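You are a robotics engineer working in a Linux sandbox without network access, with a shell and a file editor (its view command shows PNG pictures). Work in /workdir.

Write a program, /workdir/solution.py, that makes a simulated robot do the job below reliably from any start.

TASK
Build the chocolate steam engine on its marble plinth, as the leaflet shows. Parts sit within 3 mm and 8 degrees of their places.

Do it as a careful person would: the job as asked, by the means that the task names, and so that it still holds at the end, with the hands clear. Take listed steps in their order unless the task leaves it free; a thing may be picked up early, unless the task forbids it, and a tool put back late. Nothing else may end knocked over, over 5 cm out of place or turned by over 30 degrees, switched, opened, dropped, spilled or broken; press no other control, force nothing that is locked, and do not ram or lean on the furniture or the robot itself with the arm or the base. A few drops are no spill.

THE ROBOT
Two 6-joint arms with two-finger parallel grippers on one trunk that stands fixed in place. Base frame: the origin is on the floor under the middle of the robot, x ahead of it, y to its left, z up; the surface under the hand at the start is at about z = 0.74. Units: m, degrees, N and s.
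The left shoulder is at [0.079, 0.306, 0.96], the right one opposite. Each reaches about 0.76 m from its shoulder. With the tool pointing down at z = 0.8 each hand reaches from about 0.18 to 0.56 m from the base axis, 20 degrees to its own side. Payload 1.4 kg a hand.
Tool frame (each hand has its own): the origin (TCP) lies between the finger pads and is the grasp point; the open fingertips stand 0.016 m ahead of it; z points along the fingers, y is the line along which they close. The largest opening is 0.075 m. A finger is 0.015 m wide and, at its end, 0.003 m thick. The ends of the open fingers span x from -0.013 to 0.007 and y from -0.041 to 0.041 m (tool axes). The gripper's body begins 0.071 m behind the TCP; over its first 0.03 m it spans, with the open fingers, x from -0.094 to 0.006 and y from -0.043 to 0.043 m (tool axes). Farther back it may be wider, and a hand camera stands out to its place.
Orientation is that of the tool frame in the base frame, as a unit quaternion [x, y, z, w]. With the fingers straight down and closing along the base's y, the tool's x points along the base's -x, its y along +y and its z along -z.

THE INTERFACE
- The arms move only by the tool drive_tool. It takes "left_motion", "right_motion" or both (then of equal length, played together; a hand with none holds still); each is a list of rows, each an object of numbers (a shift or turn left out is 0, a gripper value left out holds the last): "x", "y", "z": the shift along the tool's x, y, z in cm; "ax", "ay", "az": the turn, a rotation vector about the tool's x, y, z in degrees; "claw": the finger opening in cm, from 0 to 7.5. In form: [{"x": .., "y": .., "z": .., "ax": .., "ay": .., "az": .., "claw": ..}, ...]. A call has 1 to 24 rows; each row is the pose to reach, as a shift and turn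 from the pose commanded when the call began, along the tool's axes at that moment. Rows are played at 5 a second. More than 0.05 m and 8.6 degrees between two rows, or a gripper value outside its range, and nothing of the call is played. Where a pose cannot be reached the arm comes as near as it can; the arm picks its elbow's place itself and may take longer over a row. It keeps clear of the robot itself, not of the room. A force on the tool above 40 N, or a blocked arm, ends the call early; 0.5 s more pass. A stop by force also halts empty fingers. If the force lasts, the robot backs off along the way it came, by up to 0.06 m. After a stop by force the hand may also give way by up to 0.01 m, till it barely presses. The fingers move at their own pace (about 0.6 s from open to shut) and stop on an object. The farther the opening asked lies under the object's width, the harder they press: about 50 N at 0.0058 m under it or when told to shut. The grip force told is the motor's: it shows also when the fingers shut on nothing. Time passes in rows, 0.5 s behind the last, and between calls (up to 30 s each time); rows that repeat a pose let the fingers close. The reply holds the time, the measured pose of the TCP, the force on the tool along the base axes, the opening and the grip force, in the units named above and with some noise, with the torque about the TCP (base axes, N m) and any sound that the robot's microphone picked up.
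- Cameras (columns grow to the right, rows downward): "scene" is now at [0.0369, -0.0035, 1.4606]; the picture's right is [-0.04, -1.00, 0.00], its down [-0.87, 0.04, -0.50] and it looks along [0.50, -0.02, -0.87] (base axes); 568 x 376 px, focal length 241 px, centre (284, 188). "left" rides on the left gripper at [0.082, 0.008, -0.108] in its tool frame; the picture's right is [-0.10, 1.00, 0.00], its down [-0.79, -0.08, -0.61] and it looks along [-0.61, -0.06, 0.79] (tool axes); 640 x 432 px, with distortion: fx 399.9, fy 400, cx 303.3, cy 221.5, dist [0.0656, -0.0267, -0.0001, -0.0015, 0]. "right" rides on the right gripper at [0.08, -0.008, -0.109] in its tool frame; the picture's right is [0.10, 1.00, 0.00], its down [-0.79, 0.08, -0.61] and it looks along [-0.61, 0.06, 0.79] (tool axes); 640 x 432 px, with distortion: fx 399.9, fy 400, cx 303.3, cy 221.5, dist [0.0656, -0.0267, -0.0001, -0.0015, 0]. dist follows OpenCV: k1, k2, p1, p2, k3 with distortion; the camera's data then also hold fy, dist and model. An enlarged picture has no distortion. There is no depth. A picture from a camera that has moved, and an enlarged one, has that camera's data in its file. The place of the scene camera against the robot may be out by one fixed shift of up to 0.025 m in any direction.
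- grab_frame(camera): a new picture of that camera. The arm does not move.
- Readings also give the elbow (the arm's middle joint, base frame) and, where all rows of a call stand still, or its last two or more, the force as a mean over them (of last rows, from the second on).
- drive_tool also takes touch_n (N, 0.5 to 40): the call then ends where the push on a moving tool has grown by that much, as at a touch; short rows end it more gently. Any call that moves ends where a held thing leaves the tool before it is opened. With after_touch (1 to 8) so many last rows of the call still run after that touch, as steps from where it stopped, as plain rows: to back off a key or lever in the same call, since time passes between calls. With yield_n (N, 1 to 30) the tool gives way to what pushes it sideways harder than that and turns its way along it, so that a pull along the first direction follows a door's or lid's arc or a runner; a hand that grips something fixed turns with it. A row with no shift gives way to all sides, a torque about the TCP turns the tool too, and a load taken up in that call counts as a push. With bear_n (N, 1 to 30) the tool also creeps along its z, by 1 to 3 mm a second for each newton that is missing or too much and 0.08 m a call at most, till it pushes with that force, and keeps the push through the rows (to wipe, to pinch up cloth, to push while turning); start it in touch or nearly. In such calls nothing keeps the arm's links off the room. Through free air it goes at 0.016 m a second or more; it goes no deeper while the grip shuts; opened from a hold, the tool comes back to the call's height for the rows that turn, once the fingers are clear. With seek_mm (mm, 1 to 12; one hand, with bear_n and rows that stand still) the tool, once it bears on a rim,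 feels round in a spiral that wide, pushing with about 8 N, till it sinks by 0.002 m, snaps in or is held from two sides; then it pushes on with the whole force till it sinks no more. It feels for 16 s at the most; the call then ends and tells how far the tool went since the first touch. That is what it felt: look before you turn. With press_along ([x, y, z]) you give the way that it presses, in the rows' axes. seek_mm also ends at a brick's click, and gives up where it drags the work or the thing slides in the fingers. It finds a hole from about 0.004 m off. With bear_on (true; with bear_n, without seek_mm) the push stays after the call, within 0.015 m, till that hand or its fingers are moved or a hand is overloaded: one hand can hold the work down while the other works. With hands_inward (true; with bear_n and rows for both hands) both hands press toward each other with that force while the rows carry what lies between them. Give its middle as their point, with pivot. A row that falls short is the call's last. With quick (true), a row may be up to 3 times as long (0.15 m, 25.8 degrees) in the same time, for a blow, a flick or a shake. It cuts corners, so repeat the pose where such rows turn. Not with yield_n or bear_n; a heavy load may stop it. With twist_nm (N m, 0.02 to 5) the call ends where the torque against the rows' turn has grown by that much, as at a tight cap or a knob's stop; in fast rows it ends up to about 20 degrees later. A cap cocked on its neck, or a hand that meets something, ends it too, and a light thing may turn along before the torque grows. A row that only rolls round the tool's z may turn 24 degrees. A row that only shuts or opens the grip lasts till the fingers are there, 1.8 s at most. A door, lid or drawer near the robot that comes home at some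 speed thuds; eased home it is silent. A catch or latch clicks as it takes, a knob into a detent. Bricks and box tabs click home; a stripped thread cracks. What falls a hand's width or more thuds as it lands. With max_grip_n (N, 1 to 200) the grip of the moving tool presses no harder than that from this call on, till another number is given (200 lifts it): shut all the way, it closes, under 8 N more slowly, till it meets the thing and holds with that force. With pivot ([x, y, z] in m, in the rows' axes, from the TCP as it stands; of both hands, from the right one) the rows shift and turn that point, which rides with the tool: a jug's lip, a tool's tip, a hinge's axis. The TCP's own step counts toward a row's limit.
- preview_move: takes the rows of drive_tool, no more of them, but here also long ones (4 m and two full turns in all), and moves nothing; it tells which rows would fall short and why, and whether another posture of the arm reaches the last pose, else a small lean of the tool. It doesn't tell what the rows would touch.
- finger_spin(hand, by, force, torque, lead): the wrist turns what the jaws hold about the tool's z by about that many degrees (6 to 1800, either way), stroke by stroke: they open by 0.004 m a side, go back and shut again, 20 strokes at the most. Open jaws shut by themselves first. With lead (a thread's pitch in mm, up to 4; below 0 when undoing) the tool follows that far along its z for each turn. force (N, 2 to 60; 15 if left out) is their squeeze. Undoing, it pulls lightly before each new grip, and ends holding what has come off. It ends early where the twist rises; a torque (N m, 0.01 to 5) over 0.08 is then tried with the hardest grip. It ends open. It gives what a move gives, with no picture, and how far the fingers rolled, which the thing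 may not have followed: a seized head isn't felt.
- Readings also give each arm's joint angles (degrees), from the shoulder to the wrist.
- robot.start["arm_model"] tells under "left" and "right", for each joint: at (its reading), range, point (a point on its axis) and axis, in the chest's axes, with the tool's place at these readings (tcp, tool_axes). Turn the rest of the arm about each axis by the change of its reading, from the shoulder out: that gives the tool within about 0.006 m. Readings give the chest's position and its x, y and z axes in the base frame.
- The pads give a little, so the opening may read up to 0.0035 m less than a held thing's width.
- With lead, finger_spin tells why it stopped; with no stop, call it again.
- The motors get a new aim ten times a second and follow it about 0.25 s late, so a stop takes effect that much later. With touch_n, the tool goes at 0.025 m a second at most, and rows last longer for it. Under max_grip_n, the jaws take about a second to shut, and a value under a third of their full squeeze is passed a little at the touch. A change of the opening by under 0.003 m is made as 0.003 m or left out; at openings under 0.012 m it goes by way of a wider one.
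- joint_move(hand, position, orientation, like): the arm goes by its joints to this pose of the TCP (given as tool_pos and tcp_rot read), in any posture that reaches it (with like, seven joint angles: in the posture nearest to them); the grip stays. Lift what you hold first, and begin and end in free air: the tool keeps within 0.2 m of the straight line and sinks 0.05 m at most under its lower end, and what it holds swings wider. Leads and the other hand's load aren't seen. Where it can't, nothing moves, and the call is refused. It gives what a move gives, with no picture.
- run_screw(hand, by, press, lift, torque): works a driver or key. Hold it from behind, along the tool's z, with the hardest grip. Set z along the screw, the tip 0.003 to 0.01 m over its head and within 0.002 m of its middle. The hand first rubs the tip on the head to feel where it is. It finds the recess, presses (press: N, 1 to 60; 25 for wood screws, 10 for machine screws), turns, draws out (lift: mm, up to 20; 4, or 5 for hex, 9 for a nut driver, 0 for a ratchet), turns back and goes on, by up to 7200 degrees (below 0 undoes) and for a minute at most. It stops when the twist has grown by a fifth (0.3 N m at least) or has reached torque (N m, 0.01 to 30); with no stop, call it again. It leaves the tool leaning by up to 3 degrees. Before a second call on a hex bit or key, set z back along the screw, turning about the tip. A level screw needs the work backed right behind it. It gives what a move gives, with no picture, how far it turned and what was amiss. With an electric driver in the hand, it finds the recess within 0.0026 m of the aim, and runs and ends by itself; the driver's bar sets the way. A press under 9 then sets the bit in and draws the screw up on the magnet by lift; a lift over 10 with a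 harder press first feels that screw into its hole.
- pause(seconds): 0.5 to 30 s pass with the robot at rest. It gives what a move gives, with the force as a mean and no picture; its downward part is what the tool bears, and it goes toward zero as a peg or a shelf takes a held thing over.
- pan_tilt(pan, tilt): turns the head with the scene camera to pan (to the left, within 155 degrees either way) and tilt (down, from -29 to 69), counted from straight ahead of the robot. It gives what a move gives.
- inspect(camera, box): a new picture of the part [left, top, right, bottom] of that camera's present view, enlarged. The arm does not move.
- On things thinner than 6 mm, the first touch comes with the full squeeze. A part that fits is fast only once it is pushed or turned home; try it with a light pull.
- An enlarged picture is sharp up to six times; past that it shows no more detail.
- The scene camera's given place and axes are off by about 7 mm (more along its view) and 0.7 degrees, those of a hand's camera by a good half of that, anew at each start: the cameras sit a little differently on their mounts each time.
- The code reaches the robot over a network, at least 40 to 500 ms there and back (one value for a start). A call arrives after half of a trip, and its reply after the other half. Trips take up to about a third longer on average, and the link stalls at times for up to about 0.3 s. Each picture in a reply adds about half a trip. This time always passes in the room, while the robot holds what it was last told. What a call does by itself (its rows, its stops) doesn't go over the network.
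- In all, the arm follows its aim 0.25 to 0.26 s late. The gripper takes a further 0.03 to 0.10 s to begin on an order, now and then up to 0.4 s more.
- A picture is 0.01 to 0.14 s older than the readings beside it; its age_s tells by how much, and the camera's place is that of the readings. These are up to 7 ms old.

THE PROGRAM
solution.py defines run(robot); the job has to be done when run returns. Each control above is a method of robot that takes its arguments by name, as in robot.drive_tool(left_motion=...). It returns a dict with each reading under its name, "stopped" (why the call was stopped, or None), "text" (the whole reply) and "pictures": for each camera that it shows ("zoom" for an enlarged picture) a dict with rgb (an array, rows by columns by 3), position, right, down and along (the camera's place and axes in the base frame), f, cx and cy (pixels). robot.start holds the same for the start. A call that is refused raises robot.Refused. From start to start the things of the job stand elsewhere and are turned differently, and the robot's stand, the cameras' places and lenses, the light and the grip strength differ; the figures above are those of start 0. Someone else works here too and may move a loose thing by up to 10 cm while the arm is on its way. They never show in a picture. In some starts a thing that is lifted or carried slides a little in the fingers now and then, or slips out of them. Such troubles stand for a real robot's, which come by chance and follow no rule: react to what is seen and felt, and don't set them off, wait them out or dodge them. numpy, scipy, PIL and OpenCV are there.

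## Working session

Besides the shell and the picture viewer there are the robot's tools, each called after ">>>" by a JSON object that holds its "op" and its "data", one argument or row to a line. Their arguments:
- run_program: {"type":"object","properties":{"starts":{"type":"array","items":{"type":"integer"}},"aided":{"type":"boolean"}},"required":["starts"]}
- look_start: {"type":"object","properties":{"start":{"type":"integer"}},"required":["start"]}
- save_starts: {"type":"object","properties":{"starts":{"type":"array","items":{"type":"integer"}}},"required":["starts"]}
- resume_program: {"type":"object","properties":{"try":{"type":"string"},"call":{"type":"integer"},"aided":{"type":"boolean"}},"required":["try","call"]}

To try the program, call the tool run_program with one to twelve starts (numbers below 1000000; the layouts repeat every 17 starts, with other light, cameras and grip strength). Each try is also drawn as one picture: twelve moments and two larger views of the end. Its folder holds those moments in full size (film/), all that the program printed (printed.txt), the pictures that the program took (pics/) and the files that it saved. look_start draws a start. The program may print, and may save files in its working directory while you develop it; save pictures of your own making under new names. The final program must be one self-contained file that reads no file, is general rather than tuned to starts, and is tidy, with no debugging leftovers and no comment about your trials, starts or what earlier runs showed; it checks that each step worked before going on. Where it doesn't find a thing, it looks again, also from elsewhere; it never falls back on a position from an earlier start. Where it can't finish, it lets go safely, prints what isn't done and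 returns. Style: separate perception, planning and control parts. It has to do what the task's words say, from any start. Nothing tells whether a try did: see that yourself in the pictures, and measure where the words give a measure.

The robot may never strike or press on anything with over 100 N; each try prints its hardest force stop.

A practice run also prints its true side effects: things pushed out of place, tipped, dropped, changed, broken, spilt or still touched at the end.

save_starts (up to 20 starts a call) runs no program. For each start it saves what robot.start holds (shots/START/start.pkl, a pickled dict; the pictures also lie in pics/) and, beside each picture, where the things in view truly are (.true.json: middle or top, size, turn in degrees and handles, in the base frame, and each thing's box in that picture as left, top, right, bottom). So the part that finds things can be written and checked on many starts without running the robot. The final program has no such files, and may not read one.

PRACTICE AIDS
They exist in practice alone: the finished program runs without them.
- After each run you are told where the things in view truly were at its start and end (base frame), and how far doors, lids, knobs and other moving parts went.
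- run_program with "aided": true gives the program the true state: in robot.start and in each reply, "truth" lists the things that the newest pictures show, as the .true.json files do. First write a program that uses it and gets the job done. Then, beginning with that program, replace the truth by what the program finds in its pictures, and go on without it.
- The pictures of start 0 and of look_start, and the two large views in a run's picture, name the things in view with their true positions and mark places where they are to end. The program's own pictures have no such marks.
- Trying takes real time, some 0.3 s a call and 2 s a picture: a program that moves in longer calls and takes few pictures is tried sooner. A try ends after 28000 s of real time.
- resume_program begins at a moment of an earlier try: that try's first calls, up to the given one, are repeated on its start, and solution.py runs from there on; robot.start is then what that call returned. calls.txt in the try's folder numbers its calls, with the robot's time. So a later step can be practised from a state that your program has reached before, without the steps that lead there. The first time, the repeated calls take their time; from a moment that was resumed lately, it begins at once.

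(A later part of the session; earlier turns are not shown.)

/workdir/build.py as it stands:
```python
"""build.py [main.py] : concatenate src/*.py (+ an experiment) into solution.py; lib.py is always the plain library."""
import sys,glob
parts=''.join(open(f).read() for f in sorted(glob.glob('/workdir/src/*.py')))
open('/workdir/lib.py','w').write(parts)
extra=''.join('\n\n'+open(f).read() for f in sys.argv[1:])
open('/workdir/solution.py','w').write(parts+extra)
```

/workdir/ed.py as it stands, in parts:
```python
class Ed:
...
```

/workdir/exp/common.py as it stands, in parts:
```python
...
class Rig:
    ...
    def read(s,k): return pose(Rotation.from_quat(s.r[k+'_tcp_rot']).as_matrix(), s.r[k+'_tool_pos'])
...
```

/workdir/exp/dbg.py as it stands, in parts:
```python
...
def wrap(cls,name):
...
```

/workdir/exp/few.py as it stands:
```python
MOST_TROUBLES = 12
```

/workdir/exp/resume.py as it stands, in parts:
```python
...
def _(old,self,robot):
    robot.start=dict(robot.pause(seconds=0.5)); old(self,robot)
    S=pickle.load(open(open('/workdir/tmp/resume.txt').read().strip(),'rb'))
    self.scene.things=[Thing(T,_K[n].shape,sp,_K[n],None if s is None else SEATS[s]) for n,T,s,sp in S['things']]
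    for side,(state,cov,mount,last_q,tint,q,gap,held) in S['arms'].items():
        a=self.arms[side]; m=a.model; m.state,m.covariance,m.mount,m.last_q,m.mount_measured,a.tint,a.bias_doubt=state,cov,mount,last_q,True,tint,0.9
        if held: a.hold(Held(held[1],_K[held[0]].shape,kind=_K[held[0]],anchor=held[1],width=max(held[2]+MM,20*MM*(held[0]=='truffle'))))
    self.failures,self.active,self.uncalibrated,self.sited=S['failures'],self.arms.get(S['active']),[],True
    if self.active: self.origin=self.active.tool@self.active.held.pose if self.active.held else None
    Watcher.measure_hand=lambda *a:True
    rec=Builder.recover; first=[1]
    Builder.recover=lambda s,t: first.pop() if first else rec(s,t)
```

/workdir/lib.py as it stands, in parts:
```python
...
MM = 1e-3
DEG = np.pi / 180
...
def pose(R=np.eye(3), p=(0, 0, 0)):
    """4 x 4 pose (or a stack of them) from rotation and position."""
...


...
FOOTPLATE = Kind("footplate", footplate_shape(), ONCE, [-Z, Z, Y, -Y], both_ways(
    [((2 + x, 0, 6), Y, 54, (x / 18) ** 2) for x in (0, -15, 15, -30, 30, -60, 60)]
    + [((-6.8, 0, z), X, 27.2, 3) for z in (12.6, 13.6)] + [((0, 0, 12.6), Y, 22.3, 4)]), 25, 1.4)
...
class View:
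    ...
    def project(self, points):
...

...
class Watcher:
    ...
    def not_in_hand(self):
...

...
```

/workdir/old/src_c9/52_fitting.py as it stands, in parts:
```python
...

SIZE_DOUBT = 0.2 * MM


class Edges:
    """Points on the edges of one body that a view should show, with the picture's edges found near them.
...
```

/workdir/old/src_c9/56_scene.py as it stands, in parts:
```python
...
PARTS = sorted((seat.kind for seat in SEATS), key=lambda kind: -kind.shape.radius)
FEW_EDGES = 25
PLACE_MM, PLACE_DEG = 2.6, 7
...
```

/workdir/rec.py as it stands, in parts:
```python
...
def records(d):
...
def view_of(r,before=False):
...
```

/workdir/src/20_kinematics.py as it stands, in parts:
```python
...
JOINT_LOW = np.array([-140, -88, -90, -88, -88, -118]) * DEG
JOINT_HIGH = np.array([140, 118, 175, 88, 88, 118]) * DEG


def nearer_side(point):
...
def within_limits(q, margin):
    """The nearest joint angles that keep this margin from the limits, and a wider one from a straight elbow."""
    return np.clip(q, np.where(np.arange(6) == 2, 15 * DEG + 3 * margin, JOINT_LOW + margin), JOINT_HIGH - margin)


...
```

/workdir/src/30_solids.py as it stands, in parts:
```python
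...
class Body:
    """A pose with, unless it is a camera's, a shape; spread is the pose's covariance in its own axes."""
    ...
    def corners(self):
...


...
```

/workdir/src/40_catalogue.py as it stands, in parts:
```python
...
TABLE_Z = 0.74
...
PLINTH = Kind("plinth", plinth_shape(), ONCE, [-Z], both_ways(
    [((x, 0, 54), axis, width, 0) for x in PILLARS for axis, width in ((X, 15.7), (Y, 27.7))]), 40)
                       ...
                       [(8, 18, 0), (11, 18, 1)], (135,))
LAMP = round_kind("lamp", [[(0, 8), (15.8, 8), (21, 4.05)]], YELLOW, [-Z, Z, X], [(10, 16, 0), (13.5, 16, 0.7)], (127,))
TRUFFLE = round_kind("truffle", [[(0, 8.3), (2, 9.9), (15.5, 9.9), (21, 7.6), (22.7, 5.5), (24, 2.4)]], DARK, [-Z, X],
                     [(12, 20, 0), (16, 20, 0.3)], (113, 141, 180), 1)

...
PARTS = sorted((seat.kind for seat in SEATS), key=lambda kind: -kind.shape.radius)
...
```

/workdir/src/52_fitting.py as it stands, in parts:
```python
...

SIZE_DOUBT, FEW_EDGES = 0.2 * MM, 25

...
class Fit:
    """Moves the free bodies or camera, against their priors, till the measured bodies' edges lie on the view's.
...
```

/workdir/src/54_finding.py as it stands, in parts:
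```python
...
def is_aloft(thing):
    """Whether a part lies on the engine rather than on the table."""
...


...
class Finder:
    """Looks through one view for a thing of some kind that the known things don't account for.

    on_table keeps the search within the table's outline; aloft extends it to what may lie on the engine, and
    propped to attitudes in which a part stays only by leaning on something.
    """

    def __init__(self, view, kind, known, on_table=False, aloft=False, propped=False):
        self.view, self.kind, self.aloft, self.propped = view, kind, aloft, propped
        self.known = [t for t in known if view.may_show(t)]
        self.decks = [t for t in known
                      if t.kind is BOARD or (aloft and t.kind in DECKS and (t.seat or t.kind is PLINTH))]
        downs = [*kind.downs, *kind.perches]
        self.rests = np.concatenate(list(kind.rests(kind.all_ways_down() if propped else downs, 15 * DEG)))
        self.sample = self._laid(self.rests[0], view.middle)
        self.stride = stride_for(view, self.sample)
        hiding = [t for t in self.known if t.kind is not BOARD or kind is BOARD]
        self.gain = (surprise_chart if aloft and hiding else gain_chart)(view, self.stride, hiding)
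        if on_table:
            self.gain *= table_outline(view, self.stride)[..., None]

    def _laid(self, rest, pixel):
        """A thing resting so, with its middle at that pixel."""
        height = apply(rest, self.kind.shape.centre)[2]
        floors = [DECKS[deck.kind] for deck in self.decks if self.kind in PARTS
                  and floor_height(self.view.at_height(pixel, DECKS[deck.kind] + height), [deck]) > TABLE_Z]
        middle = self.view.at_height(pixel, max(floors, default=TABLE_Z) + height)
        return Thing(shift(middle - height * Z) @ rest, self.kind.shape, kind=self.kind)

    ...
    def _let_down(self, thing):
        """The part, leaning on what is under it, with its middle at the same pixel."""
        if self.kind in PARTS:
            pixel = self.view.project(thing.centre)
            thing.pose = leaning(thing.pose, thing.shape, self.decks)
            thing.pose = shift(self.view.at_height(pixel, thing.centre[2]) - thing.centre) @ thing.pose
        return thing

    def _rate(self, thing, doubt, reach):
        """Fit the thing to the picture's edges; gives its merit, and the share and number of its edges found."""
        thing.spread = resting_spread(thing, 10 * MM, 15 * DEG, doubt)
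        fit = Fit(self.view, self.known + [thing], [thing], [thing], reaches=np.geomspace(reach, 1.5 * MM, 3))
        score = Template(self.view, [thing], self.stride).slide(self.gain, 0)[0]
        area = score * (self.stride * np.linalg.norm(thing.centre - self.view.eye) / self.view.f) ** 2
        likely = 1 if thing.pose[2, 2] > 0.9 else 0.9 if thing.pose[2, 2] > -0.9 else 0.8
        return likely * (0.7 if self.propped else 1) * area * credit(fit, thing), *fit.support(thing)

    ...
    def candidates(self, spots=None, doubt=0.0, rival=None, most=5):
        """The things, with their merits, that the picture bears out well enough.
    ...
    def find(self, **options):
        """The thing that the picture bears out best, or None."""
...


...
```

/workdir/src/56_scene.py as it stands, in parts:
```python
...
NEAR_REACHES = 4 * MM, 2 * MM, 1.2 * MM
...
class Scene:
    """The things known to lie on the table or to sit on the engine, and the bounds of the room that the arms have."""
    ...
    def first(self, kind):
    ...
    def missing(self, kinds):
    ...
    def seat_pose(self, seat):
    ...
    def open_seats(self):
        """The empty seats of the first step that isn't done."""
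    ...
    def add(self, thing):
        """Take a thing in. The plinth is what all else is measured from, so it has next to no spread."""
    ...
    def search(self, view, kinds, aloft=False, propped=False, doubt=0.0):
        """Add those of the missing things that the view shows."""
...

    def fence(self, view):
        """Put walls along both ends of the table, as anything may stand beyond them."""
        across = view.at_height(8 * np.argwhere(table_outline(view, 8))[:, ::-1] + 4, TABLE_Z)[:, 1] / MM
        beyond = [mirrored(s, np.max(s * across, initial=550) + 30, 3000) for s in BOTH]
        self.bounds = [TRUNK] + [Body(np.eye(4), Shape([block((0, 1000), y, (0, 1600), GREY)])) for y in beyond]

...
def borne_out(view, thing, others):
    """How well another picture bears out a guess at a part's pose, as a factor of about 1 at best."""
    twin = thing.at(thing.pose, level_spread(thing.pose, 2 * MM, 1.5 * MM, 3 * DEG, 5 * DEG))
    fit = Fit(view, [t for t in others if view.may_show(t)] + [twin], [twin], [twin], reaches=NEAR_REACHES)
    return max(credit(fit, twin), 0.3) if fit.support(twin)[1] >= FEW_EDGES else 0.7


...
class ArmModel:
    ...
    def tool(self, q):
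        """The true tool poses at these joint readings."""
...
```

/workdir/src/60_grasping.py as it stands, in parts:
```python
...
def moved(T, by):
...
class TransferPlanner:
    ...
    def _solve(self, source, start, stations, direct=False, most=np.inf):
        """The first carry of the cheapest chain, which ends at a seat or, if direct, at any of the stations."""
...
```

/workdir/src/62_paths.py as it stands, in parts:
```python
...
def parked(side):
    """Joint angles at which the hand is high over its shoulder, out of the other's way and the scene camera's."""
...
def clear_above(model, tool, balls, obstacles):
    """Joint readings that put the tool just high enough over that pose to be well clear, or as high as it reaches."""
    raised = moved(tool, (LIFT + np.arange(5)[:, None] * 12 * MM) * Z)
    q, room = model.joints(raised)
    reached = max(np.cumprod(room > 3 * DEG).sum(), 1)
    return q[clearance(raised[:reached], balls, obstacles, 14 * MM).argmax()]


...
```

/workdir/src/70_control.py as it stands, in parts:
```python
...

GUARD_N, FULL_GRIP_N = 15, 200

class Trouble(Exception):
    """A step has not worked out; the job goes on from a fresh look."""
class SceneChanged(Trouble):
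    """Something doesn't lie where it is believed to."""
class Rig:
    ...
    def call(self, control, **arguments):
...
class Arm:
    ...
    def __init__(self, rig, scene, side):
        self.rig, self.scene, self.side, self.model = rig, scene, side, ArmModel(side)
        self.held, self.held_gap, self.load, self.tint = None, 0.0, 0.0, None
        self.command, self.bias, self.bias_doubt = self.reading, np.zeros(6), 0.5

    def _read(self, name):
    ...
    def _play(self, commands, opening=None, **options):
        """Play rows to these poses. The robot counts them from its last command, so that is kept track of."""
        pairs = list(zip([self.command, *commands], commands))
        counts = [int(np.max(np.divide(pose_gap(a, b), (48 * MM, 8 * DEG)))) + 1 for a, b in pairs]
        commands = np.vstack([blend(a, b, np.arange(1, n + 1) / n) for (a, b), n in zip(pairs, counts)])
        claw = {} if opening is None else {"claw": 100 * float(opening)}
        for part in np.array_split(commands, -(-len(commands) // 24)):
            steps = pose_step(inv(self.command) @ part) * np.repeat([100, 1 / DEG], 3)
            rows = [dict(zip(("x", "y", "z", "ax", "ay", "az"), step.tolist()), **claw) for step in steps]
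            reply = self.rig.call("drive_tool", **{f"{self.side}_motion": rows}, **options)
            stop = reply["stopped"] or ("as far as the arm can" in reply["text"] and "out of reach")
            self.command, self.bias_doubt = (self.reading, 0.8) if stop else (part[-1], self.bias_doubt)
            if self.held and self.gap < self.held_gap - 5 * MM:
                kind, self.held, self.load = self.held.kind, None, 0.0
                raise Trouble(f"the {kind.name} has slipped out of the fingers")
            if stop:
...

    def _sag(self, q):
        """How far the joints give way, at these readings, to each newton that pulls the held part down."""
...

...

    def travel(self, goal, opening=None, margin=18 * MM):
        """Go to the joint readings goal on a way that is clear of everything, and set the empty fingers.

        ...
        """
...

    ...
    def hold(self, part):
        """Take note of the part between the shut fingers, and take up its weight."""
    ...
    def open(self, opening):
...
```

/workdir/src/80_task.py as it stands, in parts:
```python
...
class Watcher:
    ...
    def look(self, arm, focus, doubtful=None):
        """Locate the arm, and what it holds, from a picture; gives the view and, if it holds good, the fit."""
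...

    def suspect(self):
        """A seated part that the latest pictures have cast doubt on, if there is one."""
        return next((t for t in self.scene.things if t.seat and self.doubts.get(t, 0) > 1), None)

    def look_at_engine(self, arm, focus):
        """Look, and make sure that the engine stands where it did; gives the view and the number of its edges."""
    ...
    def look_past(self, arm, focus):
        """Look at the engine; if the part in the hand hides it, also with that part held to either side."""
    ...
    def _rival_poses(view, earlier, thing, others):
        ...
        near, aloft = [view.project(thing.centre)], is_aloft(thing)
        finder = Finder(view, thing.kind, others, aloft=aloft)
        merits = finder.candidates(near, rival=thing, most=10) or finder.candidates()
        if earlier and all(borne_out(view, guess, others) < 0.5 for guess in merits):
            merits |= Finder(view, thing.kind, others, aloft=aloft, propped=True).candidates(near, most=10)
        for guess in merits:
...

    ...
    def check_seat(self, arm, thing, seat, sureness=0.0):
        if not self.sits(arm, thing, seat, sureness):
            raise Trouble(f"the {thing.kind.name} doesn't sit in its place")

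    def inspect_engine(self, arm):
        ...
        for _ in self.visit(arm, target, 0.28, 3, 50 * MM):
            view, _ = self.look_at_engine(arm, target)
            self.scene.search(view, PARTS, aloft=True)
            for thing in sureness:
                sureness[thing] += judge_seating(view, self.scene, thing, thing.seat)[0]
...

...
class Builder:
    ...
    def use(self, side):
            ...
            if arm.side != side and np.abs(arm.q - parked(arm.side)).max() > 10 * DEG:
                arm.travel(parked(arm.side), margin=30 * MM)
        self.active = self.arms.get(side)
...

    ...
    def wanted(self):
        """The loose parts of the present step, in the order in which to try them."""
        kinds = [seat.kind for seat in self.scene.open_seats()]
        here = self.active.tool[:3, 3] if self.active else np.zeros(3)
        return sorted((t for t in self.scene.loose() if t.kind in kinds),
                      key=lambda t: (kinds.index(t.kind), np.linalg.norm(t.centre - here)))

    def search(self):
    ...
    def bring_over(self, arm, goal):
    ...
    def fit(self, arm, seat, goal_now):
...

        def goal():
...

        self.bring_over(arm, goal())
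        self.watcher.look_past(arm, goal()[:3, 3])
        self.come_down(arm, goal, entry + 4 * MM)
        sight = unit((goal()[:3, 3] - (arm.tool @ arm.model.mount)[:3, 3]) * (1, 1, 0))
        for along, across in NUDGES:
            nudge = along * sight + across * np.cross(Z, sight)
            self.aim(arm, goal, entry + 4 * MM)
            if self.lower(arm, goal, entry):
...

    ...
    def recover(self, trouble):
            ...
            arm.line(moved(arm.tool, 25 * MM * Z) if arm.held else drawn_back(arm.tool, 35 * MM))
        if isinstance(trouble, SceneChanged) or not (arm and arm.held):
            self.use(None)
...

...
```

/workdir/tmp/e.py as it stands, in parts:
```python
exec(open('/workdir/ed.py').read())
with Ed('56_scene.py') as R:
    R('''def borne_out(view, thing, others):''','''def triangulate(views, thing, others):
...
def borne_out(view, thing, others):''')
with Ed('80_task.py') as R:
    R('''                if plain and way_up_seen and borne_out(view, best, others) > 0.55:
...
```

View /workdir/tmp/a.png

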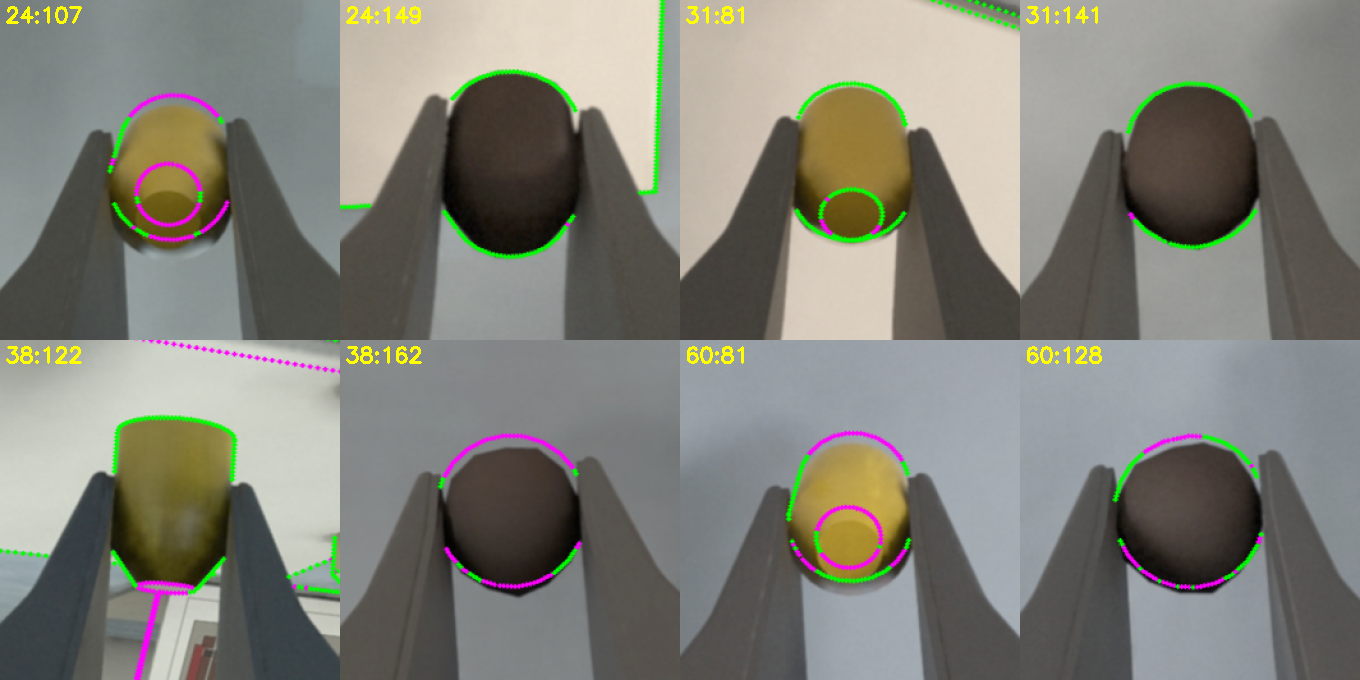

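```bash
cd /workdir && sed -n 112,188p src/52_fitting.py; grep -n "^class Shape" -A16 src/30_solids.py; grep -n "^class Kind" -A24 src/40_catalogue.py; grep -n "^def round_kind" -A10 src/40_catalogue.py; sed -n 218,228p src/40_catalogue.py
```

```text
class Fit:
    """Moves the free bodies or camera, against their priors, till the measured bodies' edges lie on the view's.

    The priors are the poses and spreads that the free bodies have; guesses may give other poses to begin from.
    """

    def __init__(self, view, bodies, measured, free, guesses=(), reaches=(6 * MM, 2.5 * MM, 1.2 * MM)):
        self.priors = {b: (b.pose, np.linalg.inv(b.spread) + spin_lock(b.shape)) for b in free}
        self.slots = {b: slice(6 * i, 6 * i + 6) for i, b in enumerate(free)}
        self.swells = np.zeros((len(measured), 3))
        self.firmness = np.ravel([(body.shape.high - body.shape.centre) / SIZE_DOUBT for body in measured]) ** 2
        for body, guess in guesses:
            body.pose = guess
        for reach in reaches:
            self.edges = {b: Edges(view, b, bodies, reach, swell) for b, swell in zip(measured, self.swells)}
            for width in np.geomspace(reach / 2, reach / 4, 4):
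                self._step(width)
        self.results = {body: body.pose for body in free}

    def _step(self, width):
        poses = 6 * len(self.slots)
        H = np.diag(np.r_[np.zeros(poses), self.firmness])
        g = np.r_[np.zeros(poses), self.firmness * self.swells.ravel()]
        for body, (mean, information) in self.priors.items():
            H[self.slots[body], self.slots[body]] = information
            g[self.slots[body]] = information @ pose_step(inv(mean) @ body.pose)
        for k, edges in enumerate(self.edges.values()):
            if len(edges.points):
                miss, *blocks = edges.linearise(width)
                J = np.zeros((len(miss), len(g)))
                swell = slice(poses + 3 * k, poses + 3 * k + 3)
                slots = self.slots.get(edges.view.camera), self.slots.get(edges.body), swell
                for slot, columns in zip(slots, blocks):
                    if slot:
                        J[:, slot] = columns
                H, g = H + J.T @ J, g + J.T @ miss[:, 0]
        self.covariance = np.linalg.inv(H)
        steps = -self.covariance @ g
        for body, slot in self.slots.items():
            body.pose = body.pose @ step_pose(steps[slot])
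        self.swells += steps[poses:].reshape(-1, 3)
        for edges, swell in zip(self.edges.values(), self.swells):
            edges.swell = swell

    def strain(self):
        """How far the poses and sizes have had to leave their priors, as a sum of squared standard deviations."""
        steps = [(pose_step(inv(mean) @ body.pose), information) for body, (mean, information) in self.priors.items()]
        return sum(step @ information @ step for step, information in steps) + self.firmness @ self.swells.ravel() ** 2

    def spread(self, body):
        return self.covariance[self.slots[body], self.slots[body]]

    def support(self, body):
        return self.edges[body].support()

    def overall_support(self, bodies):
        """The share of these bodies' edges that the picture confirms, and their number."""
        shares, counts = np.transpose([(0, 0)] + [self.support(body) for body in bodies if body in self.edges])
        return shares @ counts / (counts.sum() + 10), counts.sum()

    def undo(self, bodies):
        for body in bodies:
            body.pose = self.priors[body][0]

    def redo(self):
        for body, T in self.results.items():
            body.pose = T


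def colour_shift(view, bodies, distance, window):
    """The shift across the line of sight, up to window at that distance, that best lays the bodies on their colours."""
    per_metre = view.f / distance
    stride = int(2 ** np.clip(np.round(np.log2(1.2 * MM * per_metre)), 1, 3))
    cells = int(window * per_metre / stride) + 1
    pixels = Template(view, bodies, stride, cells).slide(gain_chart(view, stride, []), cells)[1]
    return shift(view.camera.pose[:3, :2] @ pixels / per_metre)
67:class Shape:
68-    """A rigid union of convex pieces; a round one has a spin axis through its origin."""
69-
70-    def __init__(self, pieces, spin_axis=None):
71-        self.pieces, self.spin_axis = pieces, spin_axis
72-        self.corners = np.vstack([p.corners for p in pieces])
73-        self.low, self.high = self.corners.min(0), self.corners.max(0)
74-        self.centre = (self.low + self.high) / 2
75-        self.radius = np.linalg.norm(self.corners - self.centre, axis=1).max()
76-        self.centres, self.radii = np.array([p.centre for p in pieces]), np.array([p.radius for p in pieces])
77-        self.edge_ends = np.vstack([p.edge_ends for p in pieces])
78-        self.edge_normals = np.vstack([p.edge_normals for p in pieces])
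79-        self.edge_sharp = np.sum(self.edge_normals[:, 0] * self.edge_normals[:, 1], 1) < np.cos(40 * DEG)
80-
81-    def cast(self, origin, rays, hits, owner):
82-        """Enter into hits where these unit rays (in the shape's frame) meet the shape first."""
83-        towards = self.centres - origin
92:class Kind:
93-    """A sort of part. A pinch is (point, closing axis, width, cost).
94-
95-    It can be put down with any of downs pointing down, and may also come to lie with one of perches so.
96-    """
97-    name: str
98-    shape: Shape
99-    symmetries: np.ndarray
100-    downs: list
101-    pinches: list
102-    grip_n: float = 10
103-    weight_n: float = 0.1
104-    enough_support: float = 0.6
105-    perches: tuple = ()
106-
107-    def nearest_twin(self, T, other):
108-        """Of the poses in which the part looks as it does at T, the one that is turned least from the other."""
109-        twins, axis = T @ self.symmetries, self.shape.spin_axis
110-        twin = twins[pose_gap(twins, other)[1].argmin()]
111-        if axis is None:
112-            return twin
113-        return pose(turn_between(other[:3, :3] @ axis, twin[:3, :3] @ axis) @ other[:3, :3], twin[:3, 3])
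114-
115-    def misfit(self, T, goal):
116-        """How far the part's middle at T is from where it is at the goal, and how far it is visibly turned."""
154:def round_kind(name, profiles, material, downs, pinches, slants=(), grip_n=8):
155-    """A turned part. A pinch is (height, width, cost); slants are the angles from upright at which it may perch."""
156-    shape = Shape([turned(profile, material) for profile in profiles], Z)
157-    length = shape.high[2] / MM
158-    pinches = [((0, 0, height), Y, width, cost) for height, width, cost in pinches]
159-    pinches += both_ways([((0, 0, length / 2), Z, length, 3)])
160-    perches = [rot(slant * DEG * Y) @ -Z for slant in slants]
161-    return Kind(name, shape, turns_about(Z, 24), downs, pinches, grip_n, perches=perches)
162-
163-
164-AXLES, PILLARS, BOILER_PEGS = (-56.2, -8.1, 56.2), (-32.3, 26), (-32.5, -2.35, 26.85)


STEPS = [[Seat(WHEELSET, PLINTH, (x, 0, 42), 20, tight=(0, 1, 0)) for x in AXLES],
         [Seat(FOOTPLATE, PLINTH, (-4.1, 0, 61), 8)],
         [Seat(BOILER, FOOTPLATE, (-29.85, 0, 8.9), 6.5)],
         [Seat(BUNKER, FOOTPLATE, (83.1, 0, 8.9), 6.5), Seat(CAB, FOOTPLATE, (43, 0, 8.9), 6.5)],
         [Seat(LAMP, FOOTPLATE, (-89.6, 0, 8.9), 9.1, (4, 7))]
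         + [Seat(kind, BOILER, (x, 0, 48), 9, (5,)) for kind, x in zip((FUNNEL, STEAM_DOME, SAND_DOME), BOILER_PEGS)],
         [Seat(TRUFFLE, BUNKER, (0, 12.3 * s, 13), 11, (3, 6, 9, 12, 15), (3, 1.2, 0.3), steep=0.8) for s in BOTH],
         [Seat(ROOF, CAB, (0, 0, 50.2), 6)]]
SEATS = [seat for step in STEPS for seat in step]
```

```bash
cd /workdir && sed -n 128,388p src/60_grasping.py
```

```text
    widths, costs, risks = np.array([(grasp.width, grasp.cost, grasp.risk) for grasp in grasps]).T[..., None]
    spares, risks = SPARE_TO_TAKE + 0.7 * np.minimum(widths, 40 * MM) * angles, risks + (angles / (25 * DEG)) ** 2
    tips, bulk = heights_above_table(tools, (widths + spares)[g])
    k, a = np.nonzero((tips > 1 * MM) & (bulk > 1 * MM))
    room = np.max([m.joints(tools[k, a], 1)[1] for m in models], 0)
    best = np.full(spares.shape, np.inf)
    np.minimum.at(best, (g[k], a), np.where(room > 2 * DEG, hazard(risks[g[k], a], bulk[k, a], room), np.inf))
    chosen = np.argsort(stakes(T) * best + costs, axis=None)[:min(most, np.isfinite(best).sum())]
    return [Grasp(grasps[k].tool, grasps[k].width, grasps[k].cost, risks[k, a], askew[a], spares[k, a])
            for k, a in zip(*np.unravel_index(chosen, best.shape))]


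def crowding(room, wanted, least):
    return np.where(room > least, ((wanted - room) / (2.5 * MM)) ** 2, np.inf)


class Station:
    """A pose at which the part is taken or left, with the cost of each arm, grasp and symmetry there.

    The costs begin as low estimates; check works out the real ones of those that matter.
    """

    def __init__(self, planner, T, fee=0.0, seat=None, source=False):
        self.planner, self.pose, self.fee, self.seat, self.source = planner, T, fee, seat, source
        self.frames = planner.taking if source else planner.holding
        self.openings = planner.openings if source else planner.widths + SPARE_TO_LEAVE
        self.least_height = -0.5 * MM if source or seat else -MOST_DROP
        self.cost = np.full((len(SIDES), len(self.frames), len(planner.kind.symmetries)), np.inf, np.float32)
        self.checked = np.zeros(self.cost.shape, bool)
        g, s = np.nonzero(self.frames[:, :3, 2] @ (T @ planner.kind.symmetries)[:, 2, :3].T < -0.15)
        high = np.minimum(*heights_above_table(self.tools(g, s), self.openings[g])) > self.least_height - 1 * MM
        g, s = g[high], s[high]
        tools = self.tools(g, s)
        for arm, model in enumerate(planner.models):
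            q, room = inverse(model.side, moved(tools, -model.state[model.SHIFT]))
            fine = (room > -8 * DEG) & (np.abs(q[:, 4]) < 75 * DEG)
            self.cost[arm, g[fine], s[fine]] = 0.9 * self.posture_costs(g, tools, q, room + 8 * DEG)[fine]
        self.best, self.batch = self.cost.min(-1), 12

    def tools(self, g, s):
        return self.pose @ self.planner.kind.symmetries[s] @ self.frames[g]

    def posture_costs(self, g, tools, q, room):
        """Upright hands with room at all joints work best; over a seat the camera should see well what matters."""
        tilt = np.arccos(np.clip(-tools[:, 2, 2], -1, 1))
        cost = (tilt / (45 * DEG)) ** 2 + (q[:, 4] / (55 * DEG)) ** 4 + 2 * np.maximum(1 - room / (15 * DEG), 0) ** 2
        if self.source:
            bulk = heights_above_table(tools, self.openings[g])[1]
            return cost + stakes(self.pose) * hazard(self.planner.risks[g], bulk, room)
        if self.seat:
            low_camera = np.maximum(self.seat.steep - tools[:, 2, :3] @ unit(TO_CAMERA), 0)
            uncentred = np.cross(tools[:, :3, 1], self.pose[:3, :3] @ self.seat.tight)
            return cost + 15 * low_camera ** 2 + 8 * np.sum(uncentred ** 2, 1)
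        return cost

    def check(self, arm, priority):
        """Work out the real costs of the most promising unchecked choices of that arm."""
        order = np.where(self.checked[arm], np.inf, self.cost[arm] + priority[:, None])
        self.batch = min(2 * self.batch, 200)
        chosen = np.argsort(order, axis=None)[:self.batch]
        g, s = np.unravel_index(chosen[np.isfinite(order.ravel()[chosen])], order.shape)
        self.cost[arm, g, s] = np.maximum(self.real_costs(arm, g, self.tools(g, s)), self.cost[arm, g, s])
        self.checked[arm, g, s], self.best = True, self.cost.min(-1)

    def real_costs(self, arm, g, tools):
        """What it costs that arm to come to these tool poses with these grasps, and to go away again."""
        planner, way = self.planner, way_out(tools)
        sweep = np.stack([moved(tools, by) for by in (0 * way, 0.2 * HOVER * way, 0.5 * HOVER * way, HOVER * way,
                                                      0.4 * LIFT * Z, LIFT * Z)])
        q, room = planner.models[arm].joints(sweep[[0, 3, 5]], 1)
        cost = self.posture_costs(g, tools, q[0], room.min(0)) + FAILURE_COST * planner.failures_near(arm, tools) ** 2
        sight = clearance(tools, LINE_OF_SIGHT, planner.obstacles, 6 * MM, False)
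        cost += BLIND_COST * np.minimum(1 - sight / (6 * MM), 1)
        cost[(room.min(0) < 2 * DEG) | (np.abs(q[..., 4]).max(0) > 70 * DEG)] = np.inf
        sizes = np.round(np.column_stack([planner.widths[g], self.openings[g]]), 3)
        for width, opening in np.unique(sizes[np.isfinite(cost)], axis=0):
            these = np.flatnonzero((sizes == (width, opening)).all(1))
            shut, apart = hand_balls(width), hand_balls(opening)
            for poses, balls, bodies, wanted, least in (
                    (sweep[:1], apart, planner.boards, 3 * MM, self.least_height),
                    (sweep[[0, 4, 5]], shut, planner.obstacles, 5 * MM, planner.least_room),
                    (sweep[:4], apart, [Body(self.pose, planner.kind.shape)], 1.5 * MM, -0.6 * MM),
                    (sweep[:4], apart, planner.obstacles, 3 * MM, -2.5 * MM if self.seat else 0)):
                these = these[np.isfinite(cost[these])]
                if len(these):
                    room = clearance(poses[:, these], balls, bodies, wanted, bodies is planner.boards).min(0)
                    cost[these] += crowding(room, wanted, least)
        return cost

    def choice(self, arm, g):
        """The best symmetry for that arm and grasp."""
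        return int(self.cost[arm, g].argmin())


@dataclass(eq=False)
class Transfer:
    """One carry of a part: the arm, its grasp, the tool's pose to take it, and the part's pose where it is left."""
    side: str
    grasp: Grasp
    symmetry: np.ndarray
    goal: np.ndarray
    seat: Seat
    cost: float
    taking_cost: float

    def taking(self, thing):
        return thing.pose @ self.symmetry @ self.grasp.tool @ self.grasp.askew

    def grip(self, thing, tool):
        """The part's pose in the tool frame once the fingers, closing at that pose, have squared and centred it."""
        planned = self.symmetry @ self.grasp.tool
        found = inv(tool) @ thing.pose @ planned
        squared = shift(PAD) @ pose(turn_between(found[:3, 1], Y)) @ shift(-PAD) @ found
        return moved(squared, -squared[1, 3] * Y) @ inv(planned)


class TransferPlanner:
    """Finds the cheapest chain of carries, by way of free places on the table, and gives the first of them."""

    def __init__(self, scene, models, thing, seats, failures=(), favoured=None, regrasps=0):
        self.scene, self.models, self.thing, self.kind, self.seats = scene, models, thing, thing.kind, seats
        self.boards = scene.boards
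        self.obstacles = [t for t in scene.without(thing) if t.kind is not BOARD] + scene.bounds
        self.failures, self.regrasp_cost, self.least_room = failures, REGRASP_COST * (1 + regrasps), -0.3 * MM
        self.arm_fee = np.array([[0.0 if favoured in (None, side) else 0.4] for side in SIDES])
        corners, self.aloft = thing.corners, thing in scene.things and is_aloft(thing)
        self.sunk = max((floor_height(corners, self.boards) - corners[:, 2]).max(), 0) * Z

    def failures_near(self, arm, tools):
        """How often this arm has failed at nearly each of these poses."""
        gaps = [pose_gap(tools, T) for side, T in self.failures if side == SIDES[arm]]
        return sum((distance < 8 * MM) & (angle < 20 * DEG) for distance, angle in gaps)

    def _use(self, grasps):
        self.grasps = grasps
        self.holding = np.array([g.tool for g in grasps])
        self.taking = np.array([g.tool @ g.askew for g in grasps])
        self.widths, self.openings = np.transpose([(g.width, g.opening) for g in grasps])
        self.fees, self.risks = np.transpose([(g.cost, g.risk) for g in grasps])

    def _grasps(self, step):
        """Pinches that many degrees apart; on the engine, where room is scarce, also with the jaws barely open."""
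        grasps = grasps_of(self.kind, step * DEG)
        return grasps + [replace(g, cost=g.cost + 2, spare=SPARE_TO_LEAVE) for g in grasps if self.aloft]

    def _source(self):
        return Station(self, moved(self.thing.pose, self.sunk), source=True)

    def _seat_stations(self):
        return [Station(self, moved(self.scene.seat_pose(seat), height * MM * Z), (height / 5) ** 2, seat)
                for seat in self.seats for height in (0, *seat.slides)]

    def _table_stations(self, rests):
        """For each pose of rest and each region of the table, the place with the most room round the part."""
        balls = part_balls(self.kind.shape)
        boards, others = self.boards, self.obstacles
        x, y = np.meshgrid(np.linspace(0.29, 0.62, 12), np.linspace(-0.5, 0.5, 36))
        places = np.stack([x, y, 0 * x + TABLE_Z], -1).reshape(6, 6, 3, 4, 3).swapaxes(1, 2).reshape(18, 24, 3)
        places[..., 2] = floor_height(places, boards)
        stations = []
        for rest in rests:
            poses = moved(rest, places)
            outline = apply(poses, self.kind.shape.centre + 1.3 * (balls[::3, :3] - self.kind.shape.centre))
            flat = (floor_height(outline, boards) == places[..., 2:]).all(-1) & (outline[..., 0].min(-1) > 0.23)
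            room = np.zeros(flat.shape)
            room[flat] = clearance(poses[flat], balls[::3], others, 50 * MM, False)
            fees = 2 * (1 - room / (50 * MM)) ** 2 + 0.5 * (places[..., 2] > TABLE_Z) + 2 * (rest[2, 2] < 0.9)
            fees[room < 15 * MM] = np.inf
            stations += [Station(self, poses[region, k], fees[region, k] + self.regrasp_cost)
                         for region, k in enumerate(fees.argmin(1)) if np.isfinite(fees[region, k])]
        return stations

    def _cheapest(self, start, stations, direct):
        """The cheapest chain by the present costs, as (station, arm, grasp, cost of the rest of the chain by grasp)."""
        best = np.array([station.best for station in stations])
        fees = np.array([station.fee for station in stations])[:, None, None]
        final = np.array([direct or station.seat is not None for station in stations])
        leaving = [np.where(final[:, None, None], best + fees, np.inf)]
        for _ in range(0 if final.all() else 3):
            onward = (best + self.fees + self.risks + leaving[-1].min(0)).min((1, 2), keepdims=True)
            leaving.append(best + fees + np.where(final[:, None, None], 0, onward))
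        chain, here, taking = [], None, start + self.arm_fee
        for options in reversed(leaving):
            total = taking + self.fees + options
            k, arm, g = np.unravel_index(total.argmin(), total.shape)
            chain.append((here, stations[k], arm, g, total[k, arm, g], (self.fees + options[k])[arm],
                          (self.fees + taking)[arm]))
            here, taking = stations[k], best[k] + self.risks
            if final[k]:
                break
        return chain

    def _solve(self, source, start, stations, direct=False, most=np.inf):
        """The first carry of the cheapest chain, which ends at a seat or, if direct, at any of the stations."""
        for _ in range(300):
            chain = self._cheapest(source.best if source else start, stations, direct)
            if not chain[0][4] < most:
                return None
            unchecked = [(station, arm, priority) for origin, goal, arm, g, _, after, before in chain
                         for station, priority in ((origin or source, after), (goal, before))
                         if station and not station.checked[arm, g, station.choice(arm, g)]]
            if not unchecked:
                _, goal, arm, g, cost = chain[0][:5]
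                symmetries = self.kind.symmetries
                return Transfer(SIDES[arm], self.grasps[g], symmetries[source.choice(arm, g) if source else 0],
                                goal.pose @ symmetries[goal.choice(arm, g)], goal.seat, float(cost),
                                float(source.best[arm, g]) if source else 0.0)
            for station, arm, priority in unchecked:
                station.check(arm, priority)
        return None

    def allows(self, transfer):
        """Whether the part, as it lies now, can still be taken as that carry has it."""
        self._use([transfer.grasp])
        tool = moved(transfer.taking(self.thing), self.sunk)
        return self._source().real_costs(SIDES.index(transfer.side), [0], tool[None])[0] < transfer.cost + 1

    def plan(self, in_hand=None):
        """The first carry, or None. in_hand is the (side, grasp) that already holds the part.

        A part in the hand that has no way to a seat is to be left on the table.
        """
        self.least_room = -1.5 * MM if in_hand else -0.3 * MM
        rests = list(self.kind.rests(self.kind.downs, 30 * DEG))
        stages = [(15, [], REGRASP_COST + 2), (15, rests[:1], 12), (5, rests[:1], 40), (15, rests, np.inf)]
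        plans = []
        for step, rests, good_enough in stages:
            grasps = self._grasps(step)
            if in_hand:
                grasps = [in_hand[1]] + grasps
            elif good_enough > 12 and stakes(self.thing.pose) > 1:
                grasps = grasps + reaching_grasps(moved(self.thing.pose, self.sunk), self.kind, self.models)
            self._use(grasps)
            source = None if in_hand else self._source()
            start = np.full((len(SIDES), len(grasps)), np.inf)
            if in_hand:
                start[SIDES.index(in_hand[0]), 0] = 0
            stations = self._seat_stations() + (self._table_stations(np.concatenate(rests)) if rests else [])
            plans += filter(None, [self._solve(source, start, stations)])
            if plans and min(p.cost for p in plans) < good_enough:
                break
        if in_hand and not plans:
            return self._solve(None, start, stations, direct=True)
        return min(plans, key=lambda p: p.cost, default=None)

    def seating_cost(self, most):
        """The cost, but no more than most, of putting the part into its seat with the best of all grasps."""
        self._use(grasps_of(self.kind, 15 * DEG))
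        transfer = self._solve(None, np.zeros((len(SIDES), len(self.grasps))), self._seat_stations(), most=most)
        return transfer.cost if transfer else most

    def plan_slide(self, poses, fees):
        """The best way to take hold of the thing and slide it to one of these poses, or None."""
        self._use(self._grasps(15))
        return self._solve(self._source(), None, [Station(self, T, fee) for T, fee in zip(poses, fees)], direct=True)

    def plan_shift(self, by):
        """The best way to take hold of a seated part and shift it a little, if may be along the fingers' closing."""
        self._use(self._grasps(5))
        seat = replace(self.thing.seat, tight=0.6 * unit(by) @ self.thing.pose[:3, :3])
        return self._solve(self._source(), None, [Station(self, moved(self.thing.pose, by), seat=seat)], most=15)
```

```bash
cd /workdir && cat > tmp/t.py <<'E'
exec(open('/workdir/ed.py').read())
with Ed('20_kinematics.py') as R:
    R('15 * DEG + 3 * margin, JOINT_LOW + margin), JOINT_HIGH - margin)','BENT_ELBOW + 2 * margin, JOINT_LOW + margin), JOINT_HIGH - margin)')
    R('JOINT_HIGH = np.array([140, 118, 175, 88, 88, 118]) * DEG\n','JOINT_HIGH = np.array([140, 118, 175, 88, 88, 118]) * DEG\nBENT_ELBOW = 19.5 * DEG  # any straighter, and the joints\' friction reads as a large force\n')
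    R('    return np.clip(q, np.where(np.arange(6) == 2, BENT_ELBOW + 2 * margin, JOINT_LOW + margin), JOINT_HIGH - margin)','    low = np.where(np.arange(6) == 2, BENT_ELBOW + 2 * margin, JOINT_LOW + margin)\n    return np.clip(q, low, JOINT_HIGH - margin)')
with Ed('30_solids.py') as R:
    R('''    """A rigid union of convex pieces; a round one has a spin axis through its origin."""

    def __init__(self, pieces, spin_axis=None):
        self.pieces, self.spin_axis = pieces, spin_axis
''','''    """A rigid union of convex pieces; a round one has a spin axis through its origin.

    size_doubt is how far its outline in a picture may be from the true one.
    """

    def __init__(self, pieces, spin_axis=None, size_doubt=SIZE_DOUBT):
        self.pieces, self.spin_axis, self.size_doubt = pieces, spin_axis, size_doubt
''')
    R('class Shape:','SIZE_DOUBT = 0.2 * MM\n\n\nclass Shape:')
with Ed('40_catalogue.py') as R:
    R('slants=(), grip_n=8):','slants=(), grip_n=8, size_doubt=SIZE_DOUBT):')
    R('for profile in profiles], Z)','for profile in profiles], Z, size_doubt)')
    R('''YELLOW, [-Z, Z, X], [(10, 16, 0), (13.5, 16, 0.7)], (127,))''','''YELLOW, [-Z, Z, X], [(10, 16, 0), (13.5, 16, 0.7)], (127,),
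                  size_doubt=0.7 * MM)''')
    R('(113, 141, 180), 1)','(113, 141, 180), grip_n=1, size_doubt=0.6 * MM)')
with Ed('52_fitting.py') as R:
    R('SIZE_DOUBT, FEW_EDGES = 0.2 * MM, 25','FEW_EDGES = 25')
    R('''guesses may give other poses to begin from.
''','''guesses may give other poses to begin from.
    A strict fit holds all bodies closely to their sizes, as is needed to tell one attitude from another.
''')
    R('reaches=(6 * MM, 2.5 * MM, 1.2 * MM)):','reaches=(6 * MM, 2.5 * MM, 1.2 * MM), strict=False):')
    R('''np.ravel([(body.shape.high - body.shape.centre) / SIZE_DOUBT for body in measured]) ** 2''','''np.ravel([(shape.high - shape.centre) / (SIZE_DOUBT if strict else shape.size_doubt)
                                  for shape in (body.shape for body in measured)]) ** 2''')
with Ed('54_finding.py') as R:
    R('''propped to attitudes in which a part stays only by leaning on something.
''','''propped to attitudes in which a part stays only by leaning on something. level is the height that it lies on,
    if that is known.
''')
    R('''propped=False):
        self.view, self.kind, self.aloft, self.propped = view, kind, aloft, propped
''','''propped=False, level=None):
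        self.view, self.kind, self.aloft, self.propped, self.level = view, kind, aloft, propped, level
''')
    R('max(floors, default=TABLE_Z) + height)','(self.level or max(floors, default=TABLE_Z)) + height)')
    R('''        if self.kind in PARTS:
            pixel''','''        if self.kind in PARTS and not self.level:
            pixel''')
    R('''        fit = Fit(self.view, self.known + [thing], [thing], [thing], reaches=np.geomspace(reach, 1.5 * MM, 3))''','''        fit = Fit(self.view, self.known + [thing], [thing], [thing], (), np.geomspace(reach, 1.5 * MM, 3), strict=True)''')
with Ed('56_scene.py') as R:
    R('''[twin], [twin], reaches=NEAR_REACHES)
    return max(credit''','''[twin], [twin], reaches=NEAR_REACHES, strict=True)
    return max(credit''')
    R('''    def fence(self, view):''','''    def search_engine(self, view):
        """Add those missing parts that the view shows on the engine: on the guides of their seats, or anywhere."""
        for seat in self.open_seats():
            if seat.kind in self.missing(PARTS):
                perched = Body(moved(self.seat_pose(seat), (seat.entry - 3) * MM * Z), seat.kind.shape)
                finder = Finder(view, seat.kind, self.things, aloft=True, level=perched.corners[:, 2].min())
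                if thing := finder.find(spots=[view.project(perched.centre)]):
                    self.add(thing)
        self.search(view, PARTS, aloft=True)

    def fence(self, view):''')
with Ed('60_grasping.py') as R:
    R('''        A part in the hand that has no way to a seat is to be left on the table.
''','''        A part that has no seat yet, or is in the hand and has no way to one, is to be left on the table.
''')
    R('''        for step, rests, good_enough in stages:''','''        for step, rests, good_enough in stages if self.seats else stages[-1:]:''')
    R('''            plans += filter(None, [self._solve(source, start, stations)])''','''            plans += filter(None, [self._solve(source, start, stations, direct=not self.seats)])''')
with Ed('62_paths.py') as R:
    R('obstacles, 14 * MM).argmax()]','obstacles, 20 * MM).argmax()]')
with Ed('70_control.py') as R:
    R('GUARD_N, FULL_GRIP_N = 15, 200','GUARD_N, FULL_GRIP_N = 25, 200')
    R('opening=None, margin=18 * MM):','opening=None, margin=35 * MM):')
    R('''        self.command, self.bias, self.bias_doubt = self.reading, np.zeros(6), 0.5
''','''        self.command, self.command_known, self.bias, self.bias_doubt = self.reading, True, np.zeros(6), 0.5
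''')
    R('''            if self.held and self.gap <''','''            self.command_known = self.command_known and not stop
            if self.held and self.gap <''')
    R('''    def _sag(self, q):''','''    def regain_command(self):
        """A stop leaves the robot's last command known only roughly; in free air, give it one in full."""
        if not self.command_known:
            command = self.reading
            self.rig.call("joint_move", hand=self.side, position=self._read("tool_pos"),
                          orientation=self._read("tcp_rot"), like=self._read("joint angles"))
            self.command, self.command_known, self.bias, self.bias_doubt = command, True, np.zeros(6), 0.8

    def _sag(self, q):''')
with Ed('80_task.py') as R:
    R('''    def suspect(self):
        """A seated part that the latest pictures have cast doubt on, if there is one."""
        return next((t for t in self.scene.things if t.seat and self.doubts.get(t, 0) > 1), None)''','''    def suspect(self, pictures=2):
        """A seated part that so many of the latest pictures have cast doubt on, if there is one."""
        return next((t for t in self.scene.things if t.seat and self.doubts.get(t, 0) >= pictures), None)''')
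    R('''        finder = Finder(view, thing.kind, others, aloft=aloft)
        merits = finder.candidates(near, rival=thing, most=10) or finder.candidates()
''','''        finder = functools.partial(Finder, view, thing.kind, others, aloft=aloft)
        level = thing.corners[:, 2].min() if aloft else None
        merits = finder(level=level).candidates(near, rival=thing, most=10) or finder().candidates()
''')
    R('''Finder(view, thing.kind, others, aloft=aloft, propped=True).candidates(near, most=10)''','''finder(propped=True, level=level).candidates(near, most=10)''')
    R('''            raise Trouble(f"the {thing.kind.name} doesn't sit in its place")''','''            raise SceneChanged(f"the {thing.kind.name} doesn't sit in its place")''')
    R('''            view, _ = self.look_at_engine(arm, target)
            self.scene.search(view, PARTS, aloft=True)
''','''            if self.scene.missing(PARTS):
                self.scene.search_engine(self.look(arm, target)[0])
            view, _ = self.look_at_engine(arm, target)
''')
    R('''        """The loose parts of the present step, in the order in which to try them."""
        kinds = [seat.kind for seat in self.scene.open_seats()]
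        here = self.active.tool[:3, 3] if self.active else np.zeros(3)
        return sorted((t for t in self.scene.loose() if t.kind in kinds),
                      key=lambda t: (kinds.index(t.kind), np.linalg.norm(t.centre - here)))
''','''        """The loose parts to take next, in order: any that lie on the engine, then those of the present step."""
        kinds, loose = [seat.kind for seat in self.scene.open_seats()], self.scene.loose()
        here = self.active.tool[:3, 3] if self.active else np.zeros(3)
        due = sorted((t for t in loose if t.kind in kinds and not is_aloft(t)),
                     key=lambda t: (kinds.index(t.kind), np.linalg.norm(t.centre - here)))
        return list(filter(is_aloft, loose)) + due
''')
    R('''        self.watcher.look_past(arm, goal()[:3, 3])
        self.come_down''','''        self.watcher.look_past(arm, goal()[:3, 3])
        if doubtful := self.watcher.suspect(pictures=1):
            self.watcher.check_seat(arm, doubtful, doubtful.seat)
            self.bring_over(arm, goal())
            self.watcher.look_past(arm, goal()[:3, 3])
        self.come_down''')
    R('''        if isinstance(trouble, SceneChanged) or not''','''        for each in self.arms.values():
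            each.regain_command()
        if isinstance(trouble, SceneChanged) or not''')
    R("arm.travel(parked(arm.side), margin=30 * MM)","arm.travel(parked(arm.side))")
E
python3 tmp/t.py && python3 - <<'E'
s=open('/workdir/exp/resume.py').read()
s=s.replace("        if held: a.hold(","        a.command_known=False; a.regain_command()\n        if held: a.hold(")
open('/workdir/exp/resume.py','w').write(s)
E
python3 build.py exp/dbg.py exp/few.py exp/resume.py; awk 'length>120' src/*.py; sed -n 60,72p src/30_solids.py; cat > tmp/t.py <<'E'
import sys; sys.path.insert(0,'/workdir')
from rec import *
R=records('042_start73')
for n in (42,44,52,54,63,64,67,68,41):
    if n not in R: continue
    v,T,_=view_of(R[n]); sc=Scene(); sc.things=T; t0=time.time(); n0=len(T)
    if len([t for t in T if t.seat])<3: continue
    sc.search_engine(v); print(n,[(t.kind.name,(t.centre*1e3).round(1),round(np.arccos(t.pose[2,2])/DEG),round(np.arctan2(t.pose[1,0],t.pose[0,0])/DEG)) for t in sc.things[n0:]],(sc.first(PLINTH).centre*1e3).round(),round(time.time()-t0))
E
python3 -c "exec(open('tmp/t.py').read())"
```

```text
def turned(profile, material, at=(0, 0, 0), axis=2, n=24):
    """A solid of revolution through (height, radius) pairs."""
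    angle = np.arange(n) * 2 * np.pi / n
    rings = [np.stack([r * np.cos(angle), r * np.sin(angle), np.full(n, h)], 1) for h, r in profile]
    return Piece(along_axis(rings, axis) + np.array(at), material)


SIZE_DOUBT = 0.2 * MM


class Shape:
    """A rigid union of convex pieces; a round one has a spin axis through its origin.

42 [('footplate', array([488.2, -43.5, 815. ]), 22, -92)] [499. -46. 775.] 1
44 [('footplate', array([489.7, -44.3, 816.1]), 24, -92)] [499. -46. 775.] 0
52 [('footplate', array([489.3, -43.8, 816.3]), 24, -92)] [499. -46. 775.] 0
54 [('footplate', array([488.5, -43.3, 816.8]), 23, -92)] [499. -46. 775.] 1
41 [('footplate', array([486.7, -43. , 818.8]), 23, -92)] [499. -46. 775.] 0
```

```bash
cd /workdir && ls runs/042_start73/state02*; echo /workdir/runs/042_start73/state0245.pkl > tmp/resume.txt; cat >> exp/resume.py <<'E'
    self.inspected=not self.scene.missing(self.watcher.not_in_hand())
E
cat > exp/e_stop.py <<'E'
@wrap(Builder,'advance')
def _(old,self):
    if self.scene.first(FOOTPLATE) and self.scene.first(FOOTPLATE).seat: raise SystemExit
    old(self)
E
python3 build.py exp/dbg.py exp/few.py exp/resume.py exp/e_stop.py
```

```text
runs/042_start73/state0202.pkl
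runs/042_start73/state0224.pkl
runs/042_start73/state0245.pkl
runs/042_start73/state0258.pkl
runs/042_start73/state0271.pkl
runs/042_start73/state0284.pkl
runs/042_start73/state0297.pkl
```

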